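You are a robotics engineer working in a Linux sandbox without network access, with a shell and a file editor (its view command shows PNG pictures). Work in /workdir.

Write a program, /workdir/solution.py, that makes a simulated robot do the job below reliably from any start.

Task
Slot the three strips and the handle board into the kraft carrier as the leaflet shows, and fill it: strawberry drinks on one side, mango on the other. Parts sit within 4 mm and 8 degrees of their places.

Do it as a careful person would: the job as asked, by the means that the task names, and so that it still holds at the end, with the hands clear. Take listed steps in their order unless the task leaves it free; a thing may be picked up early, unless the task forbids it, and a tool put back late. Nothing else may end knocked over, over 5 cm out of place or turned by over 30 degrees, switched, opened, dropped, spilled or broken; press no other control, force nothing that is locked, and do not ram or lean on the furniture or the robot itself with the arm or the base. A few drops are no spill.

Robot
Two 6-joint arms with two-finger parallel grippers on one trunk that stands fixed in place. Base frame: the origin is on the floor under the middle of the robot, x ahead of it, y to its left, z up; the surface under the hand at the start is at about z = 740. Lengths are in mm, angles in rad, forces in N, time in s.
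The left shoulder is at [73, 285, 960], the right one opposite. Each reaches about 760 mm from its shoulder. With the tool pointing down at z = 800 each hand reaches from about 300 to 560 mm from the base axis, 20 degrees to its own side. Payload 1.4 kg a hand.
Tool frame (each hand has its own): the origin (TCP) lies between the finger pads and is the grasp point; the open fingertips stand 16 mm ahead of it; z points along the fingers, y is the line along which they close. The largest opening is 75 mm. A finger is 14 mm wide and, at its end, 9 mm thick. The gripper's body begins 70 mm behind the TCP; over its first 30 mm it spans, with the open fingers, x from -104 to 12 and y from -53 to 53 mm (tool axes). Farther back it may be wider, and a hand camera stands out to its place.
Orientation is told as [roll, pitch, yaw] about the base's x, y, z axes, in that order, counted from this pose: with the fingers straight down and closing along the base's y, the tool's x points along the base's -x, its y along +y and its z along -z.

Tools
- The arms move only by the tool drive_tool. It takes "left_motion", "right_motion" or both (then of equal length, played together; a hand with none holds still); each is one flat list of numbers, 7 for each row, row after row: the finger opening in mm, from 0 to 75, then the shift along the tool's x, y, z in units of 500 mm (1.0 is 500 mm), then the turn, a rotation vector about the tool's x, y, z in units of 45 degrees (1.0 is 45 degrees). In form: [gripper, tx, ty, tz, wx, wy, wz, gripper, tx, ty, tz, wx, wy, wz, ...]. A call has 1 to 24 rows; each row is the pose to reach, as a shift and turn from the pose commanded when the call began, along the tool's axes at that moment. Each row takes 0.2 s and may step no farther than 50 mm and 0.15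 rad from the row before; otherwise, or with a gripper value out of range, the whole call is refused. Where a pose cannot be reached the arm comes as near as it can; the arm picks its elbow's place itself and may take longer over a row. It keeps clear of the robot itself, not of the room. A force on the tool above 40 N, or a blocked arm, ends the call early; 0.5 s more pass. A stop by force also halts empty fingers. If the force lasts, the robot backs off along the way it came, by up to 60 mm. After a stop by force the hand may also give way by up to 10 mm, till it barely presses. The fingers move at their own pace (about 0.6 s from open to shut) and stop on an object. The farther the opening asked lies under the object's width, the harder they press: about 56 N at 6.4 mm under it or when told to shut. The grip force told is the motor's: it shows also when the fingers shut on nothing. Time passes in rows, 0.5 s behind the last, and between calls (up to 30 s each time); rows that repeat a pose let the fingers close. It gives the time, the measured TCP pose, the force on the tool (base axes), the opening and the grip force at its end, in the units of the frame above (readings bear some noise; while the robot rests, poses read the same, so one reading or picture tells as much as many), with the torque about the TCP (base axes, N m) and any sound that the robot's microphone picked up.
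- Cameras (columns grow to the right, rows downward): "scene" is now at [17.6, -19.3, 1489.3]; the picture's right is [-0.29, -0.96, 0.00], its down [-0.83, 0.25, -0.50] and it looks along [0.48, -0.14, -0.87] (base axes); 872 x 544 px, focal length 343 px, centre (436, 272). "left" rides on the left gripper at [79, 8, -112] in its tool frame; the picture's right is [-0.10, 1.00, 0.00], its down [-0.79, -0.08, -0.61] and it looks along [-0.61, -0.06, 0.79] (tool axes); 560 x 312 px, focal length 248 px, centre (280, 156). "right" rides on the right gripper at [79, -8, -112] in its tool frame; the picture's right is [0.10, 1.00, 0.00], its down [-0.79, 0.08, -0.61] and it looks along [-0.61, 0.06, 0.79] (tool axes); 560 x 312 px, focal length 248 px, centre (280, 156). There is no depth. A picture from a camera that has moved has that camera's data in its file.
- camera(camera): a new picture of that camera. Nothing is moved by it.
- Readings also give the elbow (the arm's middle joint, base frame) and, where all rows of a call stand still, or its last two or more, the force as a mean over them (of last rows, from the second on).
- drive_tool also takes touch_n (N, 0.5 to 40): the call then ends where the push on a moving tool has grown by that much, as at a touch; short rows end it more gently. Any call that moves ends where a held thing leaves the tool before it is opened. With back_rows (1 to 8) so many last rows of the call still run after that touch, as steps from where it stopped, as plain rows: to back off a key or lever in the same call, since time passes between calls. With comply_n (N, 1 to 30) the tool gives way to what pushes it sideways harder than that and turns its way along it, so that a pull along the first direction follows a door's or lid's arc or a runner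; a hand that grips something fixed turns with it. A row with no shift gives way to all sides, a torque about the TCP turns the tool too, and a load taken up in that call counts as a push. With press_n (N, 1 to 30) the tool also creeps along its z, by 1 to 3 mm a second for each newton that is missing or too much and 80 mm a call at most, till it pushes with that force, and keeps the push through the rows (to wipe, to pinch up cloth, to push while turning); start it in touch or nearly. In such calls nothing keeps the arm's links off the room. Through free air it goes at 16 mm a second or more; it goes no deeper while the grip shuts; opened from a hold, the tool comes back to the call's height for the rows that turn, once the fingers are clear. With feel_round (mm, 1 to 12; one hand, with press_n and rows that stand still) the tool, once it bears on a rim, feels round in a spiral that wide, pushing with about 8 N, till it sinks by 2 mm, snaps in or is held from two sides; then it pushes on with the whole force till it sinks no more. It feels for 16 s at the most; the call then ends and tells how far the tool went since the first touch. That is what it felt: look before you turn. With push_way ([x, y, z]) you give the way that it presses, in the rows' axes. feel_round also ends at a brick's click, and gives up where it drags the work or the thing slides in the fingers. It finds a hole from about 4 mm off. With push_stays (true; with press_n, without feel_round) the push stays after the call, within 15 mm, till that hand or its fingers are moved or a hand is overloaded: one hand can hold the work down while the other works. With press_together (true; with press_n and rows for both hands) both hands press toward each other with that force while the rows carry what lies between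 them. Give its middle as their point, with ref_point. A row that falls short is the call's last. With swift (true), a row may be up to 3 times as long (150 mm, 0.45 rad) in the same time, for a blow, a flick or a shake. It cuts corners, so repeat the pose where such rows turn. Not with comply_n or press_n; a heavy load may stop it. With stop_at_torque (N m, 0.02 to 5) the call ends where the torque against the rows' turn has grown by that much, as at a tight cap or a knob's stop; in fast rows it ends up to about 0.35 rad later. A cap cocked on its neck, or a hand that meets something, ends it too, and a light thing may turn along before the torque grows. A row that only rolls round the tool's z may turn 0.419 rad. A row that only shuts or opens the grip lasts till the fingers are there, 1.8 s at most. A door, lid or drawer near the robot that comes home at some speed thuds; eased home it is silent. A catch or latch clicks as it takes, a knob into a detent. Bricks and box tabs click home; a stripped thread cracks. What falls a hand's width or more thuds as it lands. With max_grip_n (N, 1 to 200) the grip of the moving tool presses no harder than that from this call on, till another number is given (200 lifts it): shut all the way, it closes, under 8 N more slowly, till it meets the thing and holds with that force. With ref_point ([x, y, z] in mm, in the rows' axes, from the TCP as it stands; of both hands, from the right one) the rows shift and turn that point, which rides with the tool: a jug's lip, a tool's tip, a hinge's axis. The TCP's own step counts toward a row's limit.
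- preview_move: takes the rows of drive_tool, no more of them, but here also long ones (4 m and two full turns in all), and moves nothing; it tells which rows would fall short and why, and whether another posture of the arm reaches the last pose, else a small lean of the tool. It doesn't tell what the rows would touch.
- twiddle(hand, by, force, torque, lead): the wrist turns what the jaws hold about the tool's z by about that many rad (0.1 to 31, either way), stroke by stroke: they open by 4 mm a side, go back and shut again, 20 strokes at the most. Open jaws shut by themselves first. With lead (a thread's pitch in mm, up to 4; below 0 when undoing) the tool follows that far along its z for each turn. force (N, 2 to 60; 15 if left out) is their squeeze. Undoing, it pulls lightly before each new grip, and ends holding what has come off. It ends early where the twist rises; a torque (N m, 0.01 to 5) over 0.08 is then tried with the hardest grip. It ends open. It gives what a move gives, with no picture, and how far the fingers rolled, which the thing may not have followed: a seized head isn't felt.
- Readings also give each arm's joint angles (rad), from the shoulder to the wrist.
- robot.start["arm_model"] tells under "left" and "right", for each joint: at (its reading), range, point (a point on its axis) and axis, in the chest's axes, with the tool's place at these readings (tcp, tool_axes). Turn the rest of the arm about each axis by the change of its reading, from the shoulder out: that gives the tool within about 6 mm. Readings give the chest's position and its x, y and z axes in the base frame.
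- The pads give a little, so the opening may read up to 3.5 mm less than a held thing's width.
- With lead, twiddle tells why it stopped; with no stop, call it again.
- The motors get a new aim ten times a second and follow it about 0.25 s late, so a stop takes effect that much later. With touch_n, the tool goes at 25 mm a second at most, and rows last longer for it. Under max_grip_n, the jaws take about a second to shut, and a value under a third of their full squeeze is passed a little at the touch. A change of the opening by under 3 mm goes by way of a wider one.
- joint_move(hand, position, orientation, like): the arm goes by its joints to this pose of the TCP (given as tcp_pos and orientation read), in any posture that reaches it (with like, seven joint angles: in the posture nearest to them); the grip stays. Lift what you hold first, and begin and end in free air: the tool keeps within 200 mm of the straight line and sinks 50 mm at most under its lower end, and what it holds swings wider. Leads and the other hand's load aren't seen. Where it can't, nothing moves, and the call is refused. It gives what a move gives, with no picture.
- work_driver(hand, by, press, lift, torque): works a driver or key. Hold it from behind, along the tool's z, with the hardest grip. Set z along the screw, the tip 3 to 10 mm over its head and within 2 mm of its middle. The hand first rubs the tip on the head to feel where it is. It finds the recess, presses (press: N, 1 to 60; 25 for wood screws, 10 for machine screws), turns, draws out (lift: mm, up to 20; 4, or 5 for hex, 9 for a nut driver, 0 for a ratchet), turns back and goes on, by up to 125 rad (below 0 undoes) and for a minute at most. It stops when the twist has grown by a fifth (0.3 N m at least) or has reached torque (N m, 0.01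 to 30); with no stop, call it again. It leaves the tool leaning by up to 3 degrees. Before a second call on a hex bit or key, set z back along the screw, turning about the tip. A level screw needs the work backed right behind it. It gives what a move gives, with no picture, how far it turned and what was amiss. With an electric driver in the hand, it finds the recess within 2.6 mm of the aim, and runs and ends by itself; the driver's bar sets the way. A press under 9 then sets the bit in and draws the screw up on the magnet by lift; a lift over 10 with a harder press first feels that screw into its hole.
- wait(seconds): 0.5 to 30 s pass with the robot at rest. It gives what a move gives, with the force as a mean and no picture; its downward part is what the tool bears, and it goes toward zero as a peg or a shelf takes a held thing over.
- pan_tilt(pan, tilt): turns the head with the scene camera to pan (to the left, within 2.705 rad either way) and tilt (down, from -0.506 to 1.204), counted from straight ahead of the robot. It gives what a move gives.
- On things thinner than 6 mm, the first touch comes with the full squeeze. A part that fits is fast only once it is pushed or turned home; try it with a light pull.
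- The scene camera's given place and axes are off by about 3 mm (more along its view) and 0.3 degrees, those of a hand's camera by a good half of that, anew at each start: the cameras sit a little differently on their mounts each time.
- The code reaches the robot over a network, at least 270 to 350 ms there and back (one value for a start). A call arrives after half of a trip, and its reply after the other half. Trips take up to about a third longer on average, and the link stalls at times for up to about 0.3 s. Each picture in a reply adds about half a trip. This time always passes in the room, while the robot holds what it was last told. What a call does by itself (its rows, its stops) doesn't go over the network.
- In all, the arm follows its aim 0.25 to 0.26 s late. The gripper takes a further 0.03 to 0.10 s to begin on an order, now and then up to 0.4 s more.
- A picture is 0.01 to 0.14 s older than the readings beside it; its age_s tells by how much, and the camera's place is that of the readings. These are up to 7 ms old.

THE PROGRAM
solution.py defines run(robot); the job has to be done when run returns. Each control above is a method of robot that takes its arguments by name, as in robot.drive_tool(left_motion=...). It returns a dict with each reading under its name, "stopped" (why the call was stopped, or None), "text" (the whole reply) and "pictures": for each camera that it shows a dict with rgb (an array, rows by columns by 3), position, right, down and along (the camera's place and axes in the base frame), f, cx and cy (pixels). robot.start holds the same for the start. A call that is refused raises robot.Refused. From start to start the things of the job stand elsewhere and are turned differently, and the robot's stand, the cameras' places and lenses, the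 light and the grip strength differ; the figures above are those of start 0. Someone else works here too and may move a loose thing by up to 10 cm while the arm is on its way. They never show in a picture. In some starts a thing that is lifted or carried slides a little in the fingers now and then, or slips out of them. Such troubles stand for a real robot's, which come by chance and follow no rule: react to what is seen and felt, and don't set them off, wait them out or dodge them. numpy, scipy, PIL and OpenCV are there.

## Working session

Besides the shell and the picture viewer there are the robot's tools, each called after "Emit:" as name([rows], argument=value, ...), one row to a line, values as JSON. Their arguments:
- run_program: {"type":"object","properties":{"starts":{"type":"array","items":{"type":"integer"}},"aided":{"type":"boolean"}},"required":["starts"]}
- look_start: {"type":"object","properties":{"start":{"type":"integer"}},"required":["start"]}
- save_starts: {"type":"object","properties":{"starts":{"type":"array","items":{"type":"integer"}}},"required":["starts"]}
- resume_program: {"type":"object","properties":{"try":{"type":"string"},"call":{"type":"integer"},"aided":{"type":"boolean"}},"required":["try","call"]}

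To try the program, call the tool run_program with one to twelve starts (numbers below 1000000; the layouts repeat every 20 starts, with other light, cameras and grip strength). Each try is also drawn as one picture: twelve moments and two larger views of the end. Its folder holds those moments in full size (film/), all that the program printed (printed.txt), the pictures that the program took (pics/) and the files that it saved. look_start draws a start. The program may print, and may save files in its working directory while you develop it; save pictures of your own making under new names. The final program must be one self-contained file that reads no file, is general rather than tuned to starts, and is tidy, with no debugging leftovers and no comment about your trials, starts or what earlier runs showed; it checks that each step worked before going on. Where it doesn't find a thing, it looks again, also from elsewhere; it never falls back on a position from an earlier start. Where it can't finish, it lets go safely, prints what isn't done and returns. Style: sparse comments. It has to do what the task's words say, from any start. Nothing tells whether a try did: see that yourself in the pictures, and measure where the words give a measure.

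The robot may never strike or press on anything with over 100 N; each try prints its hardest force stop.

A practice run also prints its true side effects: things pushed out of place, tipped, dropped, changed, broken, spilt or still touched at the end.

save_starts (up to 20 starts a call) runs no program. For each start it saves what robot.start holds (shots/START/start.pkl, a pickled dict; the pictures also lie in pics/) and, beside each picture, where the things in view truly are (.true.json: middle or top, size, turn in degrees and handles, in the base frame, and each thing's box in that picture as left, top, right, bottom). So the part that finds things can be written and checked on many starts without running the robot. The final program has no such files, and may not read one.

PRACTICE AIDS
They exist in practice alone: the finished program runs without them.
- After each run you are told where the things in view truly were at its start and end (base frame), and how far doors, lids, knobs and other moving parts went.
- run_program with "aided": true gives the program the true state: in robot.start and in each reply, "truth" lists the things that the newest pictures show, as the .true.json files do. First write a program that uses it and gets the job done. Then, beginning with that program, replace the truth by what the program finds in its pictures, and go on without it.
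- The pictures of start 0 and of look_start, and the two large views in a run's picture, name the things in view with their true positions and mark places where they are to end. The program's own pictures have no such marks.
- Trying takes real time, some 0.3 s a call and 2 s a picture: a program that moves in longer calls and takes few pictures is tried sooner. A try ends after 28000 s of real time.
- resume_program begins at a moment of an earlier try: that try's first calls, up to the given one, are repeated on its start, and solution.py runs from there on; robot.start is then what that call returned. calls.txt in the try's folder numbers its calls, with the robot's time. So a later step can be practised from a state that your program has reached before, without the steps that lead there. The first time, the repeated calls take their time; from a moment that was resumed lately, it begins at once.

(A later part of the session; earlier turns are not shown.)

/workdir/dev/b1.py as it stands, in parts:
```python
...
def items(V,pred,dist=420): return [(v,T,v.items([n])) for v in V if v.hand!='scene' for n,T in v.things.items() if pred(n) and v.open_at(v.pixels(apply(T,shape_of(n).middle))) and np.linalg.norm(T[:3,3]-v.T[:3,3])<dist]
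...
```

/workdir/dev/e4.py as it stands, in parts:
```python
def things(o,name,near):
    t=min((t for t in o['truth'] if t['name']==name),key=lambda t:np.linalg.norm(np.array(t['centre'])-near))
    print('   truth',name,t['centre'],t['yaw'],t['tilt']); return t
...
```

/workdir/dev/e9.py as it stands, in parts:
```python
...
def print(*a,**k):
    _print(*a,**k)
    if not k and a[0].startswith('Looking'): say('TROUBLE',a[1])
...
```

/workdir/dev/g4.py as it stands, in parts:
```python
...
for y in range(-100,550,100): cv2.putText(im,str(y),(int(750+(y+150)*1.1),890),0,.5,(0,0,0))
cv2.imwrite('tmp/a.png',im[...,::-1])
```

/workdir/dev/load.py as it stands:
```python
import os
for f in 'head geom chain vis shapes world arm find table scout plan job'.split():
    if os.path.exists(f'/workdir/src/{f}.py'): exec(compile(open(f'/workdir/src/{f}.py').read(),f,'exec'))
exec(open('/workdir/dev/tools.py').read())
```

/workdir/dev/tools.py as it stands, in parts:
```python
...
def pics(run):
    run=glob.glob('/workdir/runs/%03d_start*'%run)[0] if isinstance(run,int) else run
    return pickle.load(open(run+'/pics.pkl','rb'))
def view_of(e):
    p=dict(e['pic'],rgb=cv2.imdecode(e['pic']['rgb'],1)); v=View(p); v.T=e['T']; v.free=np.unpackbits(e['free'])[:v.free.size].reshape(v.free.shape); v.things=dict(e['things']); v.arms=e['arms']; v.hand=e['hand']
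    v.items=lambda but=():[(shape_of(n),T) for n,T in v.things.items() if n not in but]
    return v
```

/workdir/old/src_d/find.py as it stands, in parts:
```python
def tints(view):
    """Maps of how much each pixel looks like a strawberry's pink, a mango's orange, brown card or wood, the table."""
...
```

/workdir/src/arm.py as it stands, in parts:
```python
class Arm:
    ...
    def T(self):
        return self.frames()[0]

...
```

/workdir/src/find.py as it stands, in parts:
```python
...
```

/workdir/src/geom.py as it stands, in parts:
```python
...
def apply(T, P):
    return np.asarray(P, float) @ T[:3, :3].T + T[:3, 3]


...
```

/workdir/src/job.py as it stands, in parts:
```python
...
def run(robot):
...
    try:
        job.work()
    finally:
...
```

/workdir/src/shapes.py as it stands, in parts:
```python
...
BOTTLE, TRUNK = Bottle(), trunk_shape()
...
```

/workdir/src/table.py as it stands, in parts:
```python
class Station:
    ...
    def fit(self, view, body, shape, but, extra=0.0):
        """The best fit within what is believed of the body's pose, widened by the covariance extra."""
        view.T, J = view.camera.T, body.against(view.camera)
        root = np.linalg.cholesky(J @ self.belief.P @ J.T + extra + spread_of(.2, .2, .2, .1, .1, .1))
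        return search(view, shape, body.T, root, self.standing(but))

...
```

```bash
    return CARD if abs(grip[1, 1]) > .7 else 54.0


def cap_grip(tilt):
    """The hand's pose on a bottle's cap, with the fingertips just clear of its shoulder."""
    overlap = max((7.2 - 7 * abs(np.sin(tilt))) / np.cos(tilt), 3)
    return hand_pose((0, 0, 81.7), 0, tilt) @ pose((1, 0, overlap - 14.5))


def top_grips(shape, places=None):
    """Grips on a card's top edge, and how well each is liked."""
    height, usual = (51, (10,)) if shape is STRIP else (106, (-35, -18, 0, 15))
    options = [(spun(flip) @ hand_pose((along, 0, height), 0, np.radians(tilt)), -abs(tilt - 12) / 10 - abs(along) / 25)
               for flip in (0, np.pi) for tilt in range(-10, 71, 5) for along in places or usual]
    return map(np.array, zip(*options))


def odd_grips(shape):
    """Grips for a part that has fallen; those after which it can go straight to its place are liked best."""
    if shape is BOTTLE:
        kinds = [(cap_grip(tilt), 6) for tilt in TILTS]
        kinds += [(hand_pose((0, 0, height), 0, np.radians(tilt)) @ pose(Z * -3), liking) for height, tilt, liking in
                  [(50, 53, 0), (44, 70, -9), (42, 90, -8), (42, -70, -9), (42, -90, -8), (30, 120, -11), (20, 160, -11)]]
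        options = [(spun(a) @ G, liking) for a in np.radians(np.arange(0, 360, 10)) for G, liking in kinds]
    else:
        end, places = (42, (-24, 24)) if shape is STRIP else (85, (-73, 73))
        options = [(G, liking + 4) for G, liking in zip(*top_grips(shape))]
        options += [(spun(flip) @ hand_pose((0, 0, 27), 0, -side * np.pi / 2) @ pose(Z * (3 - end)) @ hand_pose((0, 0, 0), 0, tilt) @ pose(R=DOWN), -1)
                    for flip in (0, np.pi) for side in (-1, 1) for tilt in np.radians([-50, -25, 0, 25, 50])]
        options += [(spun(flip) @ hand_pose((x, 0, 3), 0, np.pi + tilt), -1)
                    for flip in (0, np.pi) for x in (-22, 22) for tilt in np.radians([-30, 0, 30])]
        options += [(pose((x, 0, 27), turn(X * face)) @ hand_pose((0, 0, depth * -1), flip, tilt) @ pose(Z * -15),
                     min(depth, 3) - 10 * abs(tilt) - 4)
                    for x in places for face in (np.pi / 2, -np.pi / 2) for flip in (0, np.pi)
                    for tilt, depth in ((0, 0), (.2, -1), (-.2, -1), (0, 5), (.4, 4), (-.4, 4))]
    return map(np.array, zip(*options))


class Planner(Scout):
    """Chooses hands, grips and places. Grips are poses of the hand in the part's frame."""

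    def __init__(self, robot):
        super().__init__(robot)
        self.cell, self.troubles = None, 0

    def rate(self, arm, poses, rise, width, but=()):
        """How good each pose of the hand is, by its room to the joints' limits and to the things.

        After a trouble, chance has a say, so that the same choice is not made again and again.
        """
        q, room = arm.solve(np.concatenate([poses, backed(poses, rise)]))
        room, value = room.reshape(2, -1).min(0), np.full(len(poses), -99.0)
        good = np.flatnonzero(room > .02)
        if len(good):
            free = self.clearance(arm, q[good], width, but)[:, 0]
            value[good] = np.where(free > 1, 25 * np.minimum(room[good], .2) + .4 * np.minimum(free, 10), -99)
        return value + self.random.normal(0, .3 * min(self.troubles, 4), len(value))

    def rate_seats(self, arm, part, seats, grips):
        """How good each seat is with each grip."""
        poses = np.array([self.carrier.T @ seat @ G for seat in seats for G in grips])
        width, but = (34, [part]) if part.shape is BOTTLE else (12, [part, self.carrier, *self.strips])
        return self.rate(arm, poses, 68, width, but).reshape(len(seats), -1)

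    def plan_card(self, card):
        """The worth of the best way to take an upright card straight to its place, the hand for it and its grip."""
        grips, liking = top_grips(card.shape)
        options = []
        for arm in self.arms:
            value = self.rate(arm, card.T @ grips, 30, 22, [card]) + liking
            value += self.rate_seats(arm, card, self.open_seats(card), grips).max(0)
            options.append((value.max(), arm, grips[value.argmax()]))
        return max(options, key=lambda option: option[0])

    def plan_rescue(self, part, T):
        """The same for getting any hold of a part that lies or leans at T."""
        grips, liking = odd_grips(part.shape)
        poses = T @ grips
        slant = np.abs(poses[:, 2, 1])
        handy = (poses[:, 2, 2] < -.5) & (slant < (.2 if part.shape is BOTTLE else .85))
        spans, options = np.array([span(part.shape, G) for G in grips]), [(-99, None, None)]
        for arm in self.arms:
            for width in set(spans[handy]):
                k = np.flatnonzero(handy & (spans == width))
                value = self.rate(arm, poses[k], 40, width + 16, [part]) + liking[k] - 8 * slant[k] * (part.shape is BOTTLE)
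                options.append((value.max(), arm, grips[k[value.argmax()]]))
        return max(options, key=lambda option: option[0])

    def cap_grips(self, T, rise, width, but):
        """For each hand and tilt, how good the best heading is for holding a bottle at T, and that grip."""
        worths, best = [], []
        for arm in self.arms:
            grips = np.array([[spun(arm.bearing(T) - yaw_of(T) + a) @ cap_grip(tilt) for a in SWINGS] for tilt in TILTS])
            value = self.rate(arm, T @ grips.reshape(-1, 4, 4), rise, width, but).reshape(len(TILTS), -1)
            value -= .5 * np.abs(SWINGS) + 2 * np.abs(TILTS - .25)[:, None]
            worths.append(value.max(1))
            best.append(grips[np.arange(len(TILTS)), value.argmax(1)])
        return np.concatenate(worths), np.concatenate(best)

    def plan_bottle(self, bottles):
        """Which of these upright bottles of one flavour to take next, the hand for it and its grip; or None."""
        cells = self.open_seats(bottles[0])
        if not cells:
            return None
        picks = [self.cap_grips(b.T, 50, 42, [b]) for b in bottles]
        places = [self.cap_grips(self.carrier.T @ cell, 70, 34, bottles)[0] for cell in cells]
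        total = np.array([[pick[0] + place for place in places] for pick in picks])
        i, j = max(zip(*linear_sum_assignment(-total.max(2))), key=lambda pair: total[pair].max())
        k = total[i, j].argmax()
        if total[i, j, k] < USELESS:
            i, k = np.unravel_index(np.argmax([pick[0] for pick in picks]), (len(picks), 2 * len(TILTS)))
        self.cell = cells[j]
        return (bottles[i], self.arms[k // len(TILTS)], picks[i][1][k]) if picks[i][0][k] > USELESS else None

    def plan_any(self, part):
        value, arm, grip = (-99, None, None) if part.shape is BOTTLE or fallen(part) else self.plan_card(part)
        if value < USELESS:
            value, arm, grip = self.plan_rescue(part, part.T)
        return (part, arm, grip) if value > USELESS else None

    def choices(self):
        """Plans for the next part, the most pressing first: what lies in the carrier, the cards, the drinks."""
        waiting = [part for part in self.parts if not self.seated(part)]
        yield from (self.plan_any(part) for part in waiting if part.known and part.parent is self.carrier)
        if waiting[0].shape is not BOTTLE:
            if waiting[0].known:
                yield self.plan_any(waiting[0])
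            return
        for bottles in self.bottles.values():
            bottles = [b for b in bottles if b.known and b in waiting]
            if not all(map(fallen, bottles)):
                yield self.plan_bottle([b for b in bottles if not fallen(b)])
            yield from map(self.plan_any, bottles)

    def due(self, part):
        return all(map(self.seated, self.cards[:self.parts.index(part)]))

    def plan_seat(self, arm):
        """The seat for what the hand holds, as it now sits in the fingers; or None."""
        part, seats, grip, liking = arm.load, self.open_seats(arm.load), inverse(arm.load.local), 0
        if not seats or not self.due(part) or grip[2, 3] < 2 * part.shape.middle[2] - 14:
            return None
        if part.shape is BOTTLE:
            ahead = arm.bearing(self.carrier.T) - yaw_of(self.carrier.T) - heading(grip)
            swings, meant = np.radians(np.arange(-110, 111, 5)), seats[0] if self.cell is None else self.cell
            liking = np.ravel([-.5 * np.abs(swings) - 20 * (not np.allclose(cell, meant)) for cell in seats])
            seats = [cell @ spun(ahead + a) for cell in seats for a in swings]
        value = self.rate_seats(arm, part, seats, [grip])[:, 0] + liking
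        return seats[value.argmax()] if value.max() > USELESS else None

    def clear_spots(self, radius):
        """Spots on the table with nothing but its bare top round them."""
        view = self.survey()
        spots, disc = grid((240, -420), (540, 320), 12.0), grid((-4, -4), (4, 4), 1) / 4
        disc = np.pad(radius * disc[np.linalg.norm(disc, axis=1) <= 1], ((0, 0), (0, 1)))
        spots = spots[lookup(view, view.tints['table'], on_table(spots)[:, None] + disc).min(1) > .3]
        for shape, T in self.standing([arm.load for arm in self.arms]):
            spots = spots[gap(shape, T, on_table(spots, 15)) > radius + 6]
        return spots

    def plan_rest(self, arm):
        """A pose on the table for what the hand holds, from which it can best be taken on; or None."""
        part, grip, options = arm.load, inverse(arm.load.local), [(-200, None)]
        onward = lambda T: self.plan_rescue(part, T)[0] if T[2, 2] < .9 else -15
        if part.shape is BOTTLE:
            rests = [pose(R=turn(Y * a)) @ spun(-heading(grip)) for a in (0, np.pi / 2, -np.pi / 2)]
            cells = [self.cap_grips(self.carrier.T @ cell, 70, 34, [part])[0] for cell in self.open_seats(part)]
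            place = np.max(cells + [np.full(2 * len(TILTS), -20)], 0)
            onward = lambda T: self.plan_rescue(part, T)[0] if T[2, 2] < .9 else 30 + (self.cap_grips(T, 50, 42, [part])[0] + place).max()
        else:
            rests = [pose(R=turn(X * a)) for a in (0, np.pi / 2, -np.pi / 2)]
        for rest in (rest for rest in rests if (rest @ grip)[2, 2] < -.4):
            upright = part.shape is BOTTLE and rest[2, 2] > .9
            spots = self.clear_spots(28 if upright else part.shape.radius)
            if not len(spots):
                continue
            rest = pose(np.r_[-apply(rest, part.shape.middle)[:2], part.shape.depth(rest[:3, :3][None])]) @ rest
            spots, yaws = self.random.choice(spots, 1200), self.random.uniform(-np.pi, np.pi, 1200)
            poses = np.array([flat(*spot, yaw) @ rest for spot, yaw in zip(spots, yaws)])
            value = self.rate(arm, raised(poses, 2) @ grip, 50, arm.span + 16, [part])
            value -= np.linalg.norm(spots - (350, 0), axis=1) / 150
            options += [(value[k] + onward(poses[k]), poses[k]) for k in np.argsort(-value)[:150:5] if value[k] > USELESS]
        return max(options, key=lambda option: option[0])[1]

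    def plan_hand_over(self, giver):
        """A pose in the open for the card that the hand holds, and the other hand's grip on its top edge; or None."""
        card, taker, held = giver.load, self.other(giver), inverse(giver.load.local)
        grips, value = top_grips(card.shape, (-24, -12, 12) if card.shape is STRIP else None)
        between = apart(carried(grips, hand_balls(22)), carried(held[None], hand_balls(giver.span)))
        value += np.maximum(self.rate_seats(taker, card, self.seats(card), grips).max(0), -20)
        value += .4 * np.minimum(between, 40) - 99 * (between < 20)
        options = [(USELESS, None)]
        for k in np.argsort(-value)[:12:2]:
            poses = np.tile(np.eye(4), (8000, 1, 1))
            poses[:, :3, :3] = Rotation.from_quat(self.random.normal(size=(8000, 4))).as_matrix()
            poses[:, :3, 3] = self.random.uniform((290, -90, 930), (410, 90, 1010), (8000, 3)) - poses[:, :3, :3] @ card.shape.middle
            mine, its = (poses @ held)[:, :3, 2], (poses @ grips[k])[:, :3, 2]
            poses = poses[(np.maximum(mine[:, 2], its[:, 2]) < -.2) & ((its - mine)[:, 1] * giver.side > 0)]
            if value[k] < USELESS or not len(poses):
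                continue
            given, room = giver.solve(poses @ held)
            worth = value[k] + 25 * np.minimum(room, .25) - 99 * (room < .08)
            for distance, need in ((0, 12), (100, self.MARGIN + 28)):
                q, room = taker.solve(poses @ grips[k] @ pose(Z * -distance))
                bulks = [np.delete(arm.bulk(arm.as_read(at)), np.s_[15:21] if distance == 0 else [], 1)[:, 3:]
                         for arm, at in ((giver, given), (taker, q))]
                worth += 12 * np.minimum(room, .25) - 99 * ((room < .08) | (apart(*bulks) < need))
            options.append((worth.max(), (poses[worth.argmax()], grips[k])))
        return max(options, key=lambda option: option[0])[1]
EOF
cat > src/job.py <<'EOF'


STAGES = {STRIP: (50, 40, 32, 12, -2), BOARD: (58, 40, 30, 20, 10, -2), BOTTLE: (59, 48, 38, 20, -1)}


class Job(Planner):
    """The handling: every step is checked, and a Trouble leads to a new look at the whole table."""

    def pick(self, part, arm, grip):
        holder = part.parent
        arm.span = span(part.shape, grip)
        arm.grip = arm.span + (19.5 if arm.span == CARD else 17)
        self.travel(arm, backed(part.T @ grip, self.headroom(arm, part.T @ grip, 30, 55)))
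        for height in (16, 0):
            view = self.arrive(arm) if height else self.look(arm)
            self.see(view, holder or part)
            if holder and part.shape is BOTTLE:
                self.see(view, part)
            self.take_in(view, [holder or part])
            arm.settle(backed(part.T @ grip, height), 2.5 if height else 1.3)
        if arm.miss(part.T @ grip) > 6:
            raise Trouble('the hand does not get to a part')
        if arm.span > 50:
            arm.slide(part.T @ grip @ pose(Z * 4), free=False)
        arm.jaws(0)
        if not arm.holding():
            part.known = False
            raise Trouble('the fingers missed a part')
        self.take(arm, part)
        arm.slide(raised(arm.T, self.headroom(arm, arm.T, 25, 75)), 12)
        self.check_load(arm)
        self.see_load(self.look(arm), part)

    def take(self, arm, part):
        """Notes that the part now rides in the fingers; a pinched card is squared up between their pads."""
        part.hand_to(arm)
        arm.load, arm.setbacks, L = part, 0, part.local
        if arm.span == CARD:
            R = turn(np.cross(L[:3, 1], Y * np.sign(L[1, 1]))) @ L[:3, :3]
            pinch = inverse(L)[:3, 3] * (1, 0, 1)
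            part.loosen(spread_of(.4, 20, .4, 20, .6, 20, about=pose(pinch)))
            part.tie(arm, pose(-R @ pinch, R), sigmas(99, .15, 99, .25, 99, .25))
        else:
            spin = 0 if part.shape is BOTTLE else 1.5
            part.loosen(spread_of(1, 1, .5, 1.5, 1.5, spin, about=pose(apply(inverse(L), Z * 8))))
        arm.unsettle(.5)

    def watch(self, arm, part, seat):
        """Has the other hand look at the part and the carrier from the side; returns that hand in a list, if it can."""
        other, rim = self.other(arm), np.c_[rectangle(100, 80), np.full(4, RIM)]
        points = np.vstack([apply(part.T, part.shape.lines[::5, 0]), apply(self.carrier.T, rim)])
        alike = [] if part.shape is BOTTLE else [(block_shape(178, 91, RIM), self.carrier.T)]
        worth = lambda view: self.sharpness(view, part, alike) + .5 * self.sharpness(view, self.carrier)
        arm.ahead = arm.chain.solve([self.aim(part, seat, height) for height in (0, 45)], arm.q)[0]
        T = self.viewpoint(other, points, worth, (200, 380), stay=not self.troubles)
        arm.ahead = []
        if T is None:
            self.park(other)
            return []
        if other.miss(T) > 1:
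            self.travel(other, T)
        self.sight(part, [self.arrive(other)])
        return [other]

    def unsure(self, part):
        """The doubt in where the part's foot is over the carrier."""
        J = part.against(self.carrier)[:2]
        return np.sqrt(np.linalg.eigvalsh(J @ self.belief.P @ J.T)[-1])

    def sight(self, part, views):
        seen = [self.see(view, self.carrier) for view in views]
        for view in views:
            self.see_load(view, part)
        return any(seen)

    def aim(self, part, seat, height, aside=0.0):
        return self.carrier.T @ pose((0, aside * np.sign(seat[1, 3]), height)) @ seat @ inverse(part.local)

    def off(self, part, seat):
        return unstep(inverse(self.carrier.T @ seat) @ part.T)

    def line_up(self, arm, part, seat, height, eyes):
        within = 1.3 if part.shape is BOTTLE else .9
        for _ in range(4):
            arm.settle(self.aim(part, seat, height), within, point=part.local[:3, 3], rise=.3)
            self.check_load(arm)
            if not self.sight(part, [self.look(eye) for eye in eyes]):
                raise Trouble('no camera sees the carrier')
            d = self.off(part, seat)
            if np.abs(d[:2]).max() < 1.3 * within and np.abs(d[3:]).max() < .025 * within:
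                break

    def lower(self, arm, part, seat, heights):
        """Lowers the part from stage to stage; returns whether nothing held it up."""
        for height in heights:
            for _ in range(2):
                ran = arm.slide(self.aim(part, seat, height), 5, free=False)
                self.check_load(arm)
                if not ran:
                    return False
                if self.off(part, seat)[2] < max(height + 3, 1.8):
                    break
            else:
                return self.off(part, seat)[2] < 7
        return True

    def approach(self, arm, part, seat):
        """The pose over the seat to come to first: high, and clear of what stands in the carrier."""
        hover, asides = STAGES[part.shape][0], (10, 20, 30) if part.shape is BOTTLE else (0,)
        shifts = np.array([(hover + up, aside) for up in range(6, 60, 8) for aside in asides])
        poses = np.array([self.aim(part, seat, *shift) for shift in shifts])
        q, room = arm.solve(poses)
        value = np.minimum(self.clearance(arm, q)[:, 0], 16) + shifts @ (.1, -.1) + 100 * np.minimum(room, .06)
        return poses[(value - 99 * (room < 0)).argmax()]

    def jostle(self):
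        self.carrier.loosen(NUDGED)
        for part in self.whole(self.carrier)[1][1:]:
            part.loosen(spread_of(.1, .1, 0, .5, 0, 0))

    def insert(self, arm, part, seat):
        """Puts the part into its seat; returns the hands whose cameras watched."""
        hover, *stages = STAGES[part.shape]
        self.travel(arm, self.approach(arm, part, seat))
        blind = not self.sight(part, [self.arrive(arm)])
        if blind:
            self.watch(arm, part, seat)
        arm.slide(self.aim(part, seat, hover + 6, 4), 15)
        self.check_load(arm)
        eyes = [arm]
        if blind or part.shape is not BOTTLE or self.unsure(part) > 1.2:
            eyes += self.watch(arm, part, seat)
        for _ in range(5):
            self.line_up(arm, part, seat, hover, eyes)
            done = self.lower(arm, part, seat, stages)
            self.jostle()
            if done:
                self.sight(part, [self.look(eyes[-1])])
                if np.abs(self.off(part, seat)[:3]).max() < 8:
                    return eyes
            part.loosen(spread_of(.3, .1, .5, .2, 1, .2, about=inverse(part.local)))
            arm.slide(raised(arm.T, hover - self.off(part, seat)[2]), 8, free=False)
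            self.check_load(arm)
            self.sight(part, [self.look(eye) for eye in eyes])
        raise Trouble('a part would not go in')

    def let_go(self, arm, wider):
        arm.slide(arm.T, free=False)
        arm.jaws(arm.span + wider)
        arm.load = None
        arm.unsettle(.5)

    def release(self, arm, part, seat, eyes):
        self.let_go(arm, 9.2 if part.shape is BOTTLE else 11.5)
        play = spread_of(.8, .8, .5, 1, 1, .01) if part.shape is BOTTLE else spread_of(.6, .25, 1, .7, .7, .3)
        part.put(seat, play, self.carrier)
        self.jostle()
        arm.slide(raised(arm.T, self.headroom(arm, arm.T, 30, 60)), 12)
        view = self.look(eyes[-1])
        self.see(view, self.carrier)
        if self.measure(view, part, .42, spread_of(1, 1, 8, 2, 3, .01)) is False:
            part.known = False
            raise Trouble('a part is not in its place')

    def set_aside(self, arm):
        """Puts what the hand holds down on a bare spot, so that it can be taken with another grip."""
        part, T = arm.load, self.plan_rest(arm)
        if T is None:
            raise Trouble('there is no spot to put a part down on')
        self.travel(arm, raised(T @ inverse(part.local), 50))
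        view = self.arrive(arm)
        self.take_in(view)
        self.see_load(view, part)
        for height in (8, -2):
            arm.slide(raised(T @ inverse(part.local), height), 8, free=height > 0)
            self.check_load(arm)
        self.let_go(arm, 17)
        if fallen(part):
            part.put(part.T, anyhow(part, 2, 2))
        else:
            self.set_down(part, part.T)
            part.known = part.shape is BOTTLE
        arm.slide(raised(arm.T, self.headroom(arm, arm.T, 30, 70)), 12)

    def hand_over(self, giver, T, grip):
        """Holds the card out at T, where the other hand takes it with that grip."""
        card, taker = giver.load, self.other(giver)
        self.park(taker)
        self.travel(giver, T @ inverse(card.local))
        taker.span, taker.grip = CARD, 22.0
        self.travel(taker, card.T @ grip @ pose(Z * -100))
        for distance in (55, 22, 0):
            self.check_load(giver)
            for arm in self.arms:
                self.see_load(self.look(arm), card)
            goal = card.T @ grip @ pose(Z * -distance)
            if taker.miss(goal) > 80:
                raise Trouble('the hands do not get to each other')
            taker.settle(goal, 1.3 + distance / 20)
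        if taker.miss(card.T @ grip) > 5:
            taker.slide(taker.T @ pose(Z * -50))
            raise Trouble('the hands do not get to each other')
        taker.jaws(0)
        if not taker.holding():
            raise Trouble('the fingers missed a part')
        self.take(taker, card)
        self.let_go(giver, 17)
        giver.slide(giver.T @ pose(Z * -70), 15)
        self.check_load(taker)
        self.see_load(self.look(taker), card)

    def deliver(self, arm):
        """Takes what the hand holds to its place or, where that grip won't do, a step nearer to it."""
        part, seat = arm.load, self.plan_seat(arm) if arm.setbacks < 3 else None
        if seat is not None:
            self.release(arm, part, seat, self.insert(arm, part, seat))
        elif part.shape is not BOTTLE and self.due(part) and arm.setbacks < 5 and (plan := self.plan_hand_over(arm)):
            self.hand_over(arm, *plan)
        else:
            self.set_aside(arm)

    def advance(self):
        """Does the next step of the job; returns False when none is left."""
        holding = [arm for arm in self.arms if arm.load]
        if holding:
            self.deliver(holding[0])
        elif all(map(self.seated, self.parts)):
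            return False
        elif plan := next(filter(None, self.choices()), None):
            self.pick(*plan)
        else:
            raise Trouble('the next part is not to be seen, or out of reach')
        return True

    def withdraw(self, arm):
        """Takes the hand straight up out of whatever it was doing."""
        arm.ahead = []
        arm.jaws(arm.grip)
        if arm.load and not arm.holding():
            arm.load.hand_to(None)
            arm.load.known, arm.load = False, None
        if not arm.load and arm.grip == 0:
            arm.jaws(min(arm.span + 12, 75))
        if arm.T[2, 3] < self.CLUTTER + 60:
            arm.slide(raised(arm.T, self.headroom(arm, arm.T, 10, 70)), 12, free=False)

    def take_stock(self):
        for arm in self.arms:
            self.withdraw(arm)
            if self.troubles % 3 == 2 and arm in self.calibrated:
                arm.doubt(.2)
                self.calibrated.remove(arm)
        if self.troubles > 1:
            self.turn_head()
        view = self.survey()
        self.find_holders()
        for arm in self.arms[::-1]:
            if arm not in self.calibrated:
                self.calibrate(arm)
        for part in self.parts:
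            if not part.known:
                self.find_part(part, view)

    def work(self):
        """Goes through the job, taking stock of the table at first, after any trouble and at the end."""
        steps, most, fresh_look = 0, 0, True
        while self.troubles < 9 and steps < 30:
            try:
                if fresh_look:
                    self.take_stock()
                if self.advance():
                    fresh_look = False
                elif fresh_look:
                    return
                else:
                    fresh_look = True
            except (Trouble, self.robot.Refused, np.linalg.LinAlgError) as trouble:
                print('Looking again:', trouble)
                self.troubles, fresh_look = self.troubles + 1, True
                for arm in self.arms:
                    arm.setbacks += 1
            steps, done = steps + 1, sum(map(self.seated, self.parts))
            if done > most:
                self.troubles, steps, most = 0, 0, done

    def finish(self):
        """Leaves the hands empty and clear, and tells what is not done."""
        for arm in self.arms:
            try:
                self.withdraw(arm)
                if arm.load:
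                    self.set_aside(arm)
                self.park(arm)
            except (Trouble, self.robot.Refused):
                if arm.load:
                    arm.slide(raised(arm.T, TABLE - arm.T[2, 3]), 5, free=False, touch_n=10)
                    self.let_go(arm, 17)
                    self.withdraw(arm)
        names = ['first strip', 'second strip', 'third strip', 'handle board']
        names += [f'a {flavour} drink' for flavour in FLAVOURS for _ in range(4)]
        undone = [name for name, part in zip(names, self.parts) if not self.seated(part)]
        print('Not in place: ' + ', '.join(undone) if undone else 'The carrier is built and filled.')


def run(robot):
    job = Job(robot)
    try:
        job.work()
    finally:
        job.finish()
EOF
python - <<'EOF'
def sub(f,a,b,n=1):
    s=open(f).read(); assert s.count(a)>=1,(f,a); open(f,'w').write(s.replace(a,b) if n==0 else s.replace(a,b,n))
sub('mk.sh','table,job','table,scout,plan,job'); sub('dev/load.py','table job','table scout plan job')
sub('src/head.py','import heapq\n','import copy\nimport heapq\nfrom functools import cached_property\n')
sub('src/head.py',"FLAVOURS =","RACK_Y = (-45.0, 0.0, 45.0)\nNEAR, FAR = (150, -560), (720, 400)\nFLAVOURS =")
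sub('src/shapes.py',"RACKED = [pose((0, y, FLOOR)) for y in (-45, 0, 45)]\n","")
sub('src/shapes.py',"[slab(84, 84, 930, (60, y, 0), 42) for","[slab(84, 130, 915, (60, y, 0), 42) for")
sub('src/shapes.py',"    return Shape([walls, ribs], edges, [slab(178, 91, RIM)])","""    slabs = [slab(178, 91, FLOOR), *(slab(184, 6, RIM, (0, y, 0)) for y in (-45.6, 45.6)),
             *(slab(6, 97, RIM, (x, 0, 0)) for x in (-89.1, 89.1))]
    return Shape([walls, ribs], edges, slabs)""")
sub('src/shapes.py',"""    def edges(self, eye):
        return self.lines

""","""    def depth(self, R):
        \"\"\"How far the shape reaches below its origin, when turned by each of R.\"\"\"
        return -(R[:, 2] @ self.skin.T).min(1)

    def edges(self, eye):
        return self.lines

""")
sub('src/shapes.py',"""        corners = self.lines.reshape(-1, 3)
""","""        self.skin = corners = self.lines.reshape(-1, 3)
""")
sub('src/shapes.py',"""        self.skin = np.vstack([self.ring(z, 32) for z in self.profile[:8, 0]])
        super()""","""        super()""")
sub('src/shapes.py',"""        self.middle, self.radius = Z * 42, 47
""","""        self.middle, self.radius = Z * 42, 47
        self.body = np.vstack([self.ring(z, 32) for z in self.profile[:8, 0]])
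        self.skin = np.vstack([self.ring(z) for z in (0, 4, 58, 84)])
""")
sub('src/shapes.py',"d = self.skin - eye","d = self.body - eye"); sub('src/shapes.py',"rim = self.skin[cv2","rim = self.body[cv2")
open('src/shapes.py','a').write('''

def apart(a, b):
    """The least distance between two sets of balls, for each pair of sets."""
    return (np.linalg.norm(a[:, :, None, :3] - b[:, None, :, :3], axis=-1) - a[:, :, None, 3] - b[:, None, :, 3]).min((1, 2))
''')
sub('src/table.py','''        apart = lambda a, b: (np.linalg.norm(a[:, :, None, :3] - b[:, None, :, :3], axis=-1)
                              - a[:, :, None, 3] - b[:, None, :, 3]).min((1, 2))
''','')
sub('src/table.py','arm.holding(arm.load.shape)','arm.holding()')
sub('src/table.py','bearing = np.arctan2(*(middle - arm.chain.points[0])[1::-1])','bearing = arm.bearing(pose(middle))')
sub('src/arm.py','''    def holding(self, shape):
        return 17 < self.width < 40 if shape is BOTTLE else .45 < self.width < 5
''','''    def holding(self):
        return max(self.span - 6, .45) < self.width < self.span + max(2.5, min(40 - self.span, self.span / 2))
''')
sub('src/arm.py','''    def as_read(self, q):''','''    def bearing(self, T):
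        return np.arctan2(*(T[:3, 3] - self.chain.points[0])[1::-1])

    def as_read(self, q):''')
sub('src/arm.py','''        self.chain, self.load, self.grip, self.ahead = Chain(robot.start, hand), None, 75.0, []
''','''        self.chain, self.grip, self.ahead = Chain(robot.start, hand), 75.0, []
        self.load, self.span, self.setbacks = None, 0.0, 0
''')
# view: tints, slopes, shrunk
s=open('src/find.py').read(); a=s.index('def tints'); b=s.index('def grid'); s=s[:a]+s[b:]
s=s.replace("tints(view)","view.tints").replace("view.slope_maps()","view.slopes")
open('src/find.py','w').write(s)
s=open('src/vis.py').read(); a=s.index('    def slope_maps'); b=s.index('def peaks')
s=s[:a]+'''    @cached_property
    def slopes(self):
        """For each of twelve directions, a map of how clear an edge across it is."""
        soft, maps = cv2.GaussianBlur(self.tone, (0, 0), .7), []
        gx, gy = (cv2.Sobel(soft, cv2.CV_32F, a, 1 - a) / 8 for a in (1, 0))
        for a in np.arange(12) * np.pi / 12:
            on = np.linalg.norm(gx * np.cos(a) + gy * np.sin(a), axis=2)
            off = np.linalg.norm(gy * np.cos(a) - gx * np.sin(a), axis=2)
            g = np.maximum(on - 1.5 * off, 0).astype(np.float32)
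            g = cv2.dilate(g / (g + 12), np.ones((2, 2)))
            maps.append(cv2.GaussianBlur(g - cv2.blur(g, (15, 15)), (0, 0), 1.0))
        return np.array(maps)

    @cached_property
    def tints(self):
        """Maps of how much each pixel looks like strawberry pink, mango orange, brown card or wood, the table."""
        r, g, b = np.moveaxis(np.log(cv2.GaussianBlur(self.rgb, (0, 0), .6).astype(np.float32) + 12), 2, 0)
        over = lambda v, low, high: np.clip((v - low) / (high - low), 0, 1)
        return {'strawberry': over(r - g, .4, .65) * over(b - g, -.02, .1),
                'mango': over(r - b, .85, 1.15) * over(g - b, .45, .65),
                'brown': over(r - g, 0, .08) * over(g - b, 0, .1),
                'table': over(g - r, .03, .12) * over(g - b, -.05, .02)}

    def halved(self):
        """The same view with half as many pixels each way."""
        small = View(dict(rgb=cv2.pyrDown(self.rgb), f=self.f / 2, cx=self.c[0] / 2 + .5, cy=self.c[1] / 2 + .5), self.camera)
        small.T, small.free = self.T, self.free[::2, ::2]
        return small


'''+s[b:]
s=s.replace("view.slope_maps()","view.slopes").replace("self.camera, self.T, self.slopes = camera, camera.T if camera else camera_pose(pic), None","self.camera, self.T = camera, camera.T if camera else camera_pose(pic)")
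open('src/vis.py','w').write(s)
sub('src/head.py','import copy\n','')
sub('src/find.py','''def sweep(view''','''def edge_values(view, maps, C, H):
    """For marks with middles C and half spans H in the camera's frame: the maps' values there, and their sizes."""
    U = C[..., :2] / np.maximum(C[..., 2:], 1)
    t = H[..., :2] - U * H[..., 2:]
    kind = np.rint(np.arctan2(t[..., 0], -t[..., 1]) / np.pi * 12).astype(int) % 12
    I = np.clip(np.rint(U * view.f + view.c), 0, view.size - 1).astype(int)
    return maps[kind, I[..., 1], I[..., 0]] * ((I > 0) & (I < view.size - 1)).all(-1), np.hypot(t[..., 0], t[..., 1])


def outline(shape, eye):
    """Marks on those edges of the shape that are seen from the eye."""
    edges = shape.edges(eye)
    mid, half = pieces(edges, np.linalg.norm(edges[:, 1] - edges[:, 0], axis=1) / shape.radius * 5)
    seen = ~shape.hides(eye, mid)
    return mid[seen], half[seen]


def sweep(view''')
s=open('src/find.py').read(); a=s.index("        eye = apply(inverse(T), view.T[:3, 3])\n        edges"); b=s.index("    scores, fits = np.array(scores), []")
s=s[:a]+'''        mid, half = (P @ (back @ T)[:3, :3].T for P in outline(shape, apply(inverse(T), view.T[:3, 3])))
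        C = (apply(back, on_table(spots))[:, None] + mid).astype(np.float32)
        scores.append(edge_values(view, maps, C, half)[0].mean(1))
'''+s[b:]
s=s.replace('''def capped(view, colour, T):
    return lookup(view, colour, apply(T, CAP_TOP)).mean() > .6
''','''def capped(view, flavour, T, others=()):
    """Whether the cap of a bottle at T has its colour, as far as the others don't hide it."""
    P = apply(T, CAP_TOP)
    return np.maximum(lookup(view, view.tints[flavour], P), hidden(view.T[:3, 3], P, others)).mean() > .6
''').replace("capped(view, colours[flavour], fit.T)","capped(view, flavour, fit.T)").replace("def find_bottles(view, low, high, others=())","def find_bottles(view, others)").replace("open_spots(view, low, high, 2.5, others)","open_spots(view, NEAR, FAR, 2.5, others)")
s=s.replace("    apart = []\n","    single = []\n").replace("other in apart)","other in single)").replace("apart.append","single.append").replace("return apart","return single")
s+='''

def unexplained(view, others):
    """The view's maps of edges, faded where the other things have theirs."""
    known = np.zeros_like(view.free)
    for k, (shape, T) in enumerate(others):
        mid, half = view.marks(shape, T, others[:k] + others[k + 1:])
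        ends = view.pixels(apply(T, np.stack([mid - 1.25 * half, mid + 1.25 * half], 1)))
        cv2.polylines(known, list(np.rint(ends).astype(np.int32)), False, 1, 2)
    return view.slopes * view.free * (1 - .7 * known.astype(np.float32))


def tumbled(view, shape, tint, others, count, random):
    """Random middles and turns of a fallen part; each middle is on the ray of a pixel that has its colour."""
    U = np.argwhere(view.tints[tint] * view.free > .5)[:, ::-1]
    P = view.on_level(U, TABLE + 20)
    inside = ((P[:, :2] > NEAR) & (P[:, :2] < FAR)).all(1)
    inside &= ~hidden(view.T[:3, 3], P, [other for other in others if other[0] in (LEAFLET, TRUNK)])
    if not inside.any():
        return np.zeros((0, 3)), np.zeros((0, 3, 3))
    weights = inside * (1 - .85 * hidden(view.T[:3, 3], view.on_level(U, TABLE + 5), others))
    U = random.choice(U, count, p=weights / weights.sum()) + random.normal(0, 1.2, (count, 2))
    sometimes = lambda share, low, high: random.uniform(low, high, count) * (random.random(count) < share)
    on_edge = random.integers(4, size=count) * np.pi / 2 + sometimes(.3, -.8, .8)
    R = Rotation.from_euler('ZXZ', np.c_[sometimes(1, 0, 2 * np.pi), sometimes(.75, -1.5, 1.5), on_edge]).as_matrix() @ turn(X * np.pi / 2)
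    return view.on_level(U, TABLE + shape.depth(R) + R[:, 2] @ shape.middle + sometimes(.4, 0, 56)), R


def likeness(view, maps, shape, tint, middles, R):
    """How well the edges and colours of the picture agree with the shape in each of these poses."""
    if shape is BOTTLE:
        x = unit(np.cross(view.T[:3, 3] - middles, R[:, :, 2]))
        R, inside = np.stack([x, np.cross(R[:, :, 2], x), R[:, :, 2]], 2), np.outer((-15, -4, 7, 39, 41), Z)
    else:
        inside = np.insert(grid((-1, -1), (1, 1), 1), 1, 0, 1) * (28, 0, 17)
    colour = lookup(view, view.tints[tint], middles[:, None] + inside @ R.transpose(0, 2, 1)).mean(1)
    mid, half = outline(shape, shape.middle + Y * 400)
    turned = (R.transpose(0, 2, 1) @ view.T[:3, :3]).astype(np.float32)
    C = apply(inverse(view.T), middles).astype(np.float32)[:, None] + (mid - shape.middle).astype(np.float32) @ turned
    values, sizes = edge_values(view, maps, C, half.astype(np.float32) @ turned)
    return (values * sizes).sum(1) * (.2 + colour)


def find_fallen(views, shape, tint, others, guesses, random):
    """A part in whatever pose suits all the views best; returns its fit to the last of them."""
    small = [view if view is views[0] else view.halved() for view in views]
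    maps = [unexplained(view, others) for view in small]
    score = lambda p, R: sum(likeness(view, m, shape, tint, p, R) for view, m in zip(small, maps))
    found = []
    for view in [small[0], small[-1]] * 6:
        p, R = tumbled(view, shape, tint, others, 40000, random)
        best = np.argsort(-score(p, R))[:60] if len(p) else []
        found += zip(p[best], R[best])
    if found:
        p, R = map(np.array, zip(*found))
        for sigma in np.geomspace(3.5, .8, 7):
            steps = random.normal(0, sigma, (len(p), 40, 6)) * (np.arange(40) > 0)[:, None]
            p = (p[:, None] + steps[..., :3]).reshape(-1, 3)
            R = (turn(steps[..., 3:].reshape(-1, 3) / shape.radius).reshape(-1, 40, 3, 3) @ R[:, None]).reshape(-1, 3, 3)
            values = score(p, R) - np.maximum(TABLE - 2 + shape.depth(R) + R[:, 2] @ shape.middle - p[:, 2], 0)
            best = values.reshape(-1, 40).argmax(1) + np.arange(0, len(p), 40)
            p, R, values = p[best], R[best], values[best]
        guesses = list(guesses)
        for _ in range(14):
            i = values.argmax()
            guesses.append(pose(p[i] - R[i] @ shape.middle, R[i]))
            values[(np.linalg.norm(p - p[i], axis=1) < 7) & (R[:, :, 2] @ R[i, :, 2] > .97)] = -99
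    root, results = carry(pose(-shape.middle)) * sigmas(1.5, 1.5, 1.5, 2, 2, 2), [(-1e3, Fit(np.eye(4)))]
    for T in guesses:
        total = 0
        for view in views:
            fit = refine(view, shape, T, T, root, others, (3, 2))
            T, total = fit.T, total + fit.score * (fit.count > 0)
        middle = apply(T, CAP_TOP if shape is BOTTLE and T[2, 2] > .9 else [shape.middle])
        if max(lookup(view, cv2.dilate(view.tints[tint], np.ones((5, 5))), middle).mean() for view in views) > .6:
            results.append((total, fit))
    return max(results, key=lambda result: result[0])[1]
'''
open('src/find.py','w').write(s)
EOF
sed -i "s/    for k, v in vars(job).items():/    for k, v in vars(job).items():\n        if k in ('parts','cards'): continue/" dev/harness.py
cat > dev/p4.py <<'EOF'
exec(open('dev/p1.py').read().split("if __name__")[0])
for s in map(int,sys.argv[1:]) if sys.argv[1:] else range(20):
    j=layout(s); out=[]; t0=time.time()
    for _ in j.parts:
        plan=next(filter(None,j.choices()),None)
        if not plan: out.append('NONE'); break
        p,a,G=plan
        p.put(inverse(G),ON_TABLE,a); a.load=p; seat=j.plan_seat(a)
        if seat is None: out.append(a.hand[0]+'RELAY'); seat=j.cell if p.shape is BOTTLE else j.seats(p)[0]
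        else:
            T=j.aim(p,seat,0); out.append('%s%.0f/%.0f'%(a.hand[0],-np.degrees(np.arcsin(T[2,0])),j.clearance(a,a.solve(T)[0],34 if p.shape is BOTTLE else 12,[p] if p.shape is BOTTLE else [p,j.carrier,*j.strips])[0,0]))
        a.load=None; p.put(seat,ON_TABLE,j.carrier)
    print(s,' '.join(out),'%.0fs'%(time.time()-t0))
EOF
./mk.sh; python dev/p4.py 0 8 12 19
cat > dev/h1.py <<'EOF'
exec(open('/workdir/dev/load.py').read())
P=pics('/workdir/runs/015_start9'); v=view_of(P[91]); v.camera=None
others=[(TRUNK,np.eye(4))]+[o for o in v.items() if o[1][2,3]<800]
t0=time.time(); f=find_fallen([v],BOTTLE,'mango',others,[],np.random.default_rng(0)); print(time.time()-t0,apply(f.T,BOTTLE.middle),f.T[:3,2],f.share,f.count,f.score)
EOF
python dev/h1.py
```

```text
0 l10/30 l10/30 l20/30 l35/30 r14/11 r21/10 l42/7 r49/7 r14/11 r21/13 r7/8 r7/7 13s
8 l10/19 l10/30 l15/30 l25/30 l21/10 r21/11 l49/8 l49/7 r14/11 r28/11 r14/5 rRELAY 13s
12 l10/23 l10/23 l10/23 l10/30 r21/11 r14/11 r-0/2 r35/3 r14/11 r-0/11 r7/7 r49/10 13s
19 l15/30 l20/30 l30/30 l70/22 r21/11 r14/10 r49/8 r42/7 r21/12 r35/9 r14/5 r21/2 12s
29.603875637054443 [381.59 -57.58 822.56] [ 0.51 -0.11 -0.86] 0.7142597601948282 44 17.12765847010206
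```

```bash
cd /workdir; cat > dev/h1.py <<'EOF'
exec(open('/workdir/dev/load.py').read())
src=open('src/find.py').read(); exec(src[src.index('def find_fallen'):].replace("            results.append((total, fit))","            results.append((total, fit)); print(apply(fit.T,shape.middle),fit.T[:3,2],'%.1f %.2f %d'%(total,fit.share,fit.count),score(apply(T,shape.middle)[None],T[None,:3,:3]))"))
P=pics('/workdir/runs/015_start9'); v=view_of(P[91]); v.camera=None
print({k:T[:3,3].round() for k,T in v.things.items() if k[0]=='m'})
others=[(TRUNK,np.eye(4))]+[o for o in v.items() if o[1][2,3]<800]
import cProfile
cProfile.run("f=find_fallen([v],BOTTLE,'mango',others,[],np.random.default_rng(0))",'tmp/prof')
import pstats; pstats.Stats('tmp/prof').sort_stats('tottime').print_stats(6)
im=cv2.resize(v.rgb[130:330,380:680],None,fx=4,fy=4,interpolation=cv2.INTER_CUBIC); t=cv2.resize(v.tints['mango'][130:330,380:680],None,fx=4,fy=4)
cv2.imwrite('tmp/a.png',np.vstack([im[...,::-1],np.dstack([t*255]*3)])[::2,::2])
EOF
python dev/h1.py | grep -v '^$' | cut -c1-150
```

```text
{'m0': array([388.,  31., 744.]), 'm2': array([387., -57., 744.]), 'm3': array([387.,  74., 744.])}
[404.92 -59.37 782.3 ] [-0.51  0.04  0.86] 12.8 0.72 37 [11.88]
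[406.42 -59.99 779.33] [ 0.51 -0.05 -0.86] 13.3 0.74 35 [15.28]
[406.97  80.09 778.19] [ 0.52  0.14 -0.84] 10.0 0.72 30 [16.7]
[402.82  77.8  783.84] [ 0.57  0.2  -0.8 ] 10.4 0.79 22 [21.23]
[401.69 -59.27 787.25] [ 0.51 -0.05 -0.86] 15.4 0.74 39 [14.56]
[403.44 -59.15 797.32] [-0.47  0.06  0.88] 12.6 0.57 60 [6.64]
[ 449.   -184.3   818.88] [ 0.59 -0.25 -0.76] 12.6 0.58 50 [9.46]
[ 458.56 -187.56  805.34] [ 0.59 -0.25 -0.77] 15.9 0.64 50 [13.4]
[386.81 -57.77 812.58] [-0.49  0.05  0.87] 12.9 0.53 67 [12.78]
[ 454.45 -186.39  811.17] [ 0.59 -0.25 -0.77] 11.7 0.56 49 [12.22]
[381.59 -57.58 822.56] [ 0.51 -0.11 -0.86] 17.1 0.71 44 [13.05]
[390.04 -58.2  807.54] [ 0.51 -0.09 -0.85] 17.1 0.76 41 [17.05]
[390.04  74.79 806.1 ] [ 0.56  0.14 -0.81] 12.1 0.61 41 [19.94]
[405.59  78.85 781.85] [-0.5  -0.14  0.85] 10.7 0.68 35 [10.6]
Mon Dec 21 15:20:56 2026    tmp/prof
         217143 function calls (217035 primitive calls) in 30.203 seconds
   Ordered by: internal time
   List reduced from 314 to 6 due to restriction <6>
   ncalls  tottime  percall  cumtime  percall filename:lineno(function)
       33   19.856    0.602   20.967    0.635 find:22(edge_values)
       33    2.310    0.070   24.003    0.727 find:161(likeness)
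       12    1.165    0.097    2.393    0.199 find:145(tumbled)
        1    1.121    1.121    3.278    3.278 find:135(unexplained)
        1    1.062    1.062    2.047    2.047 vis:149(slopes)
     7242    1.036    0.000    1.036    0.000 {method 'reduce' of 'numpy.ufunc' objects}[ WARN:0@31.057] global loadsave.cpp:1063 imwrite_ Unsupported depth image for selected encoder is fallbacked to CV_8U.
```

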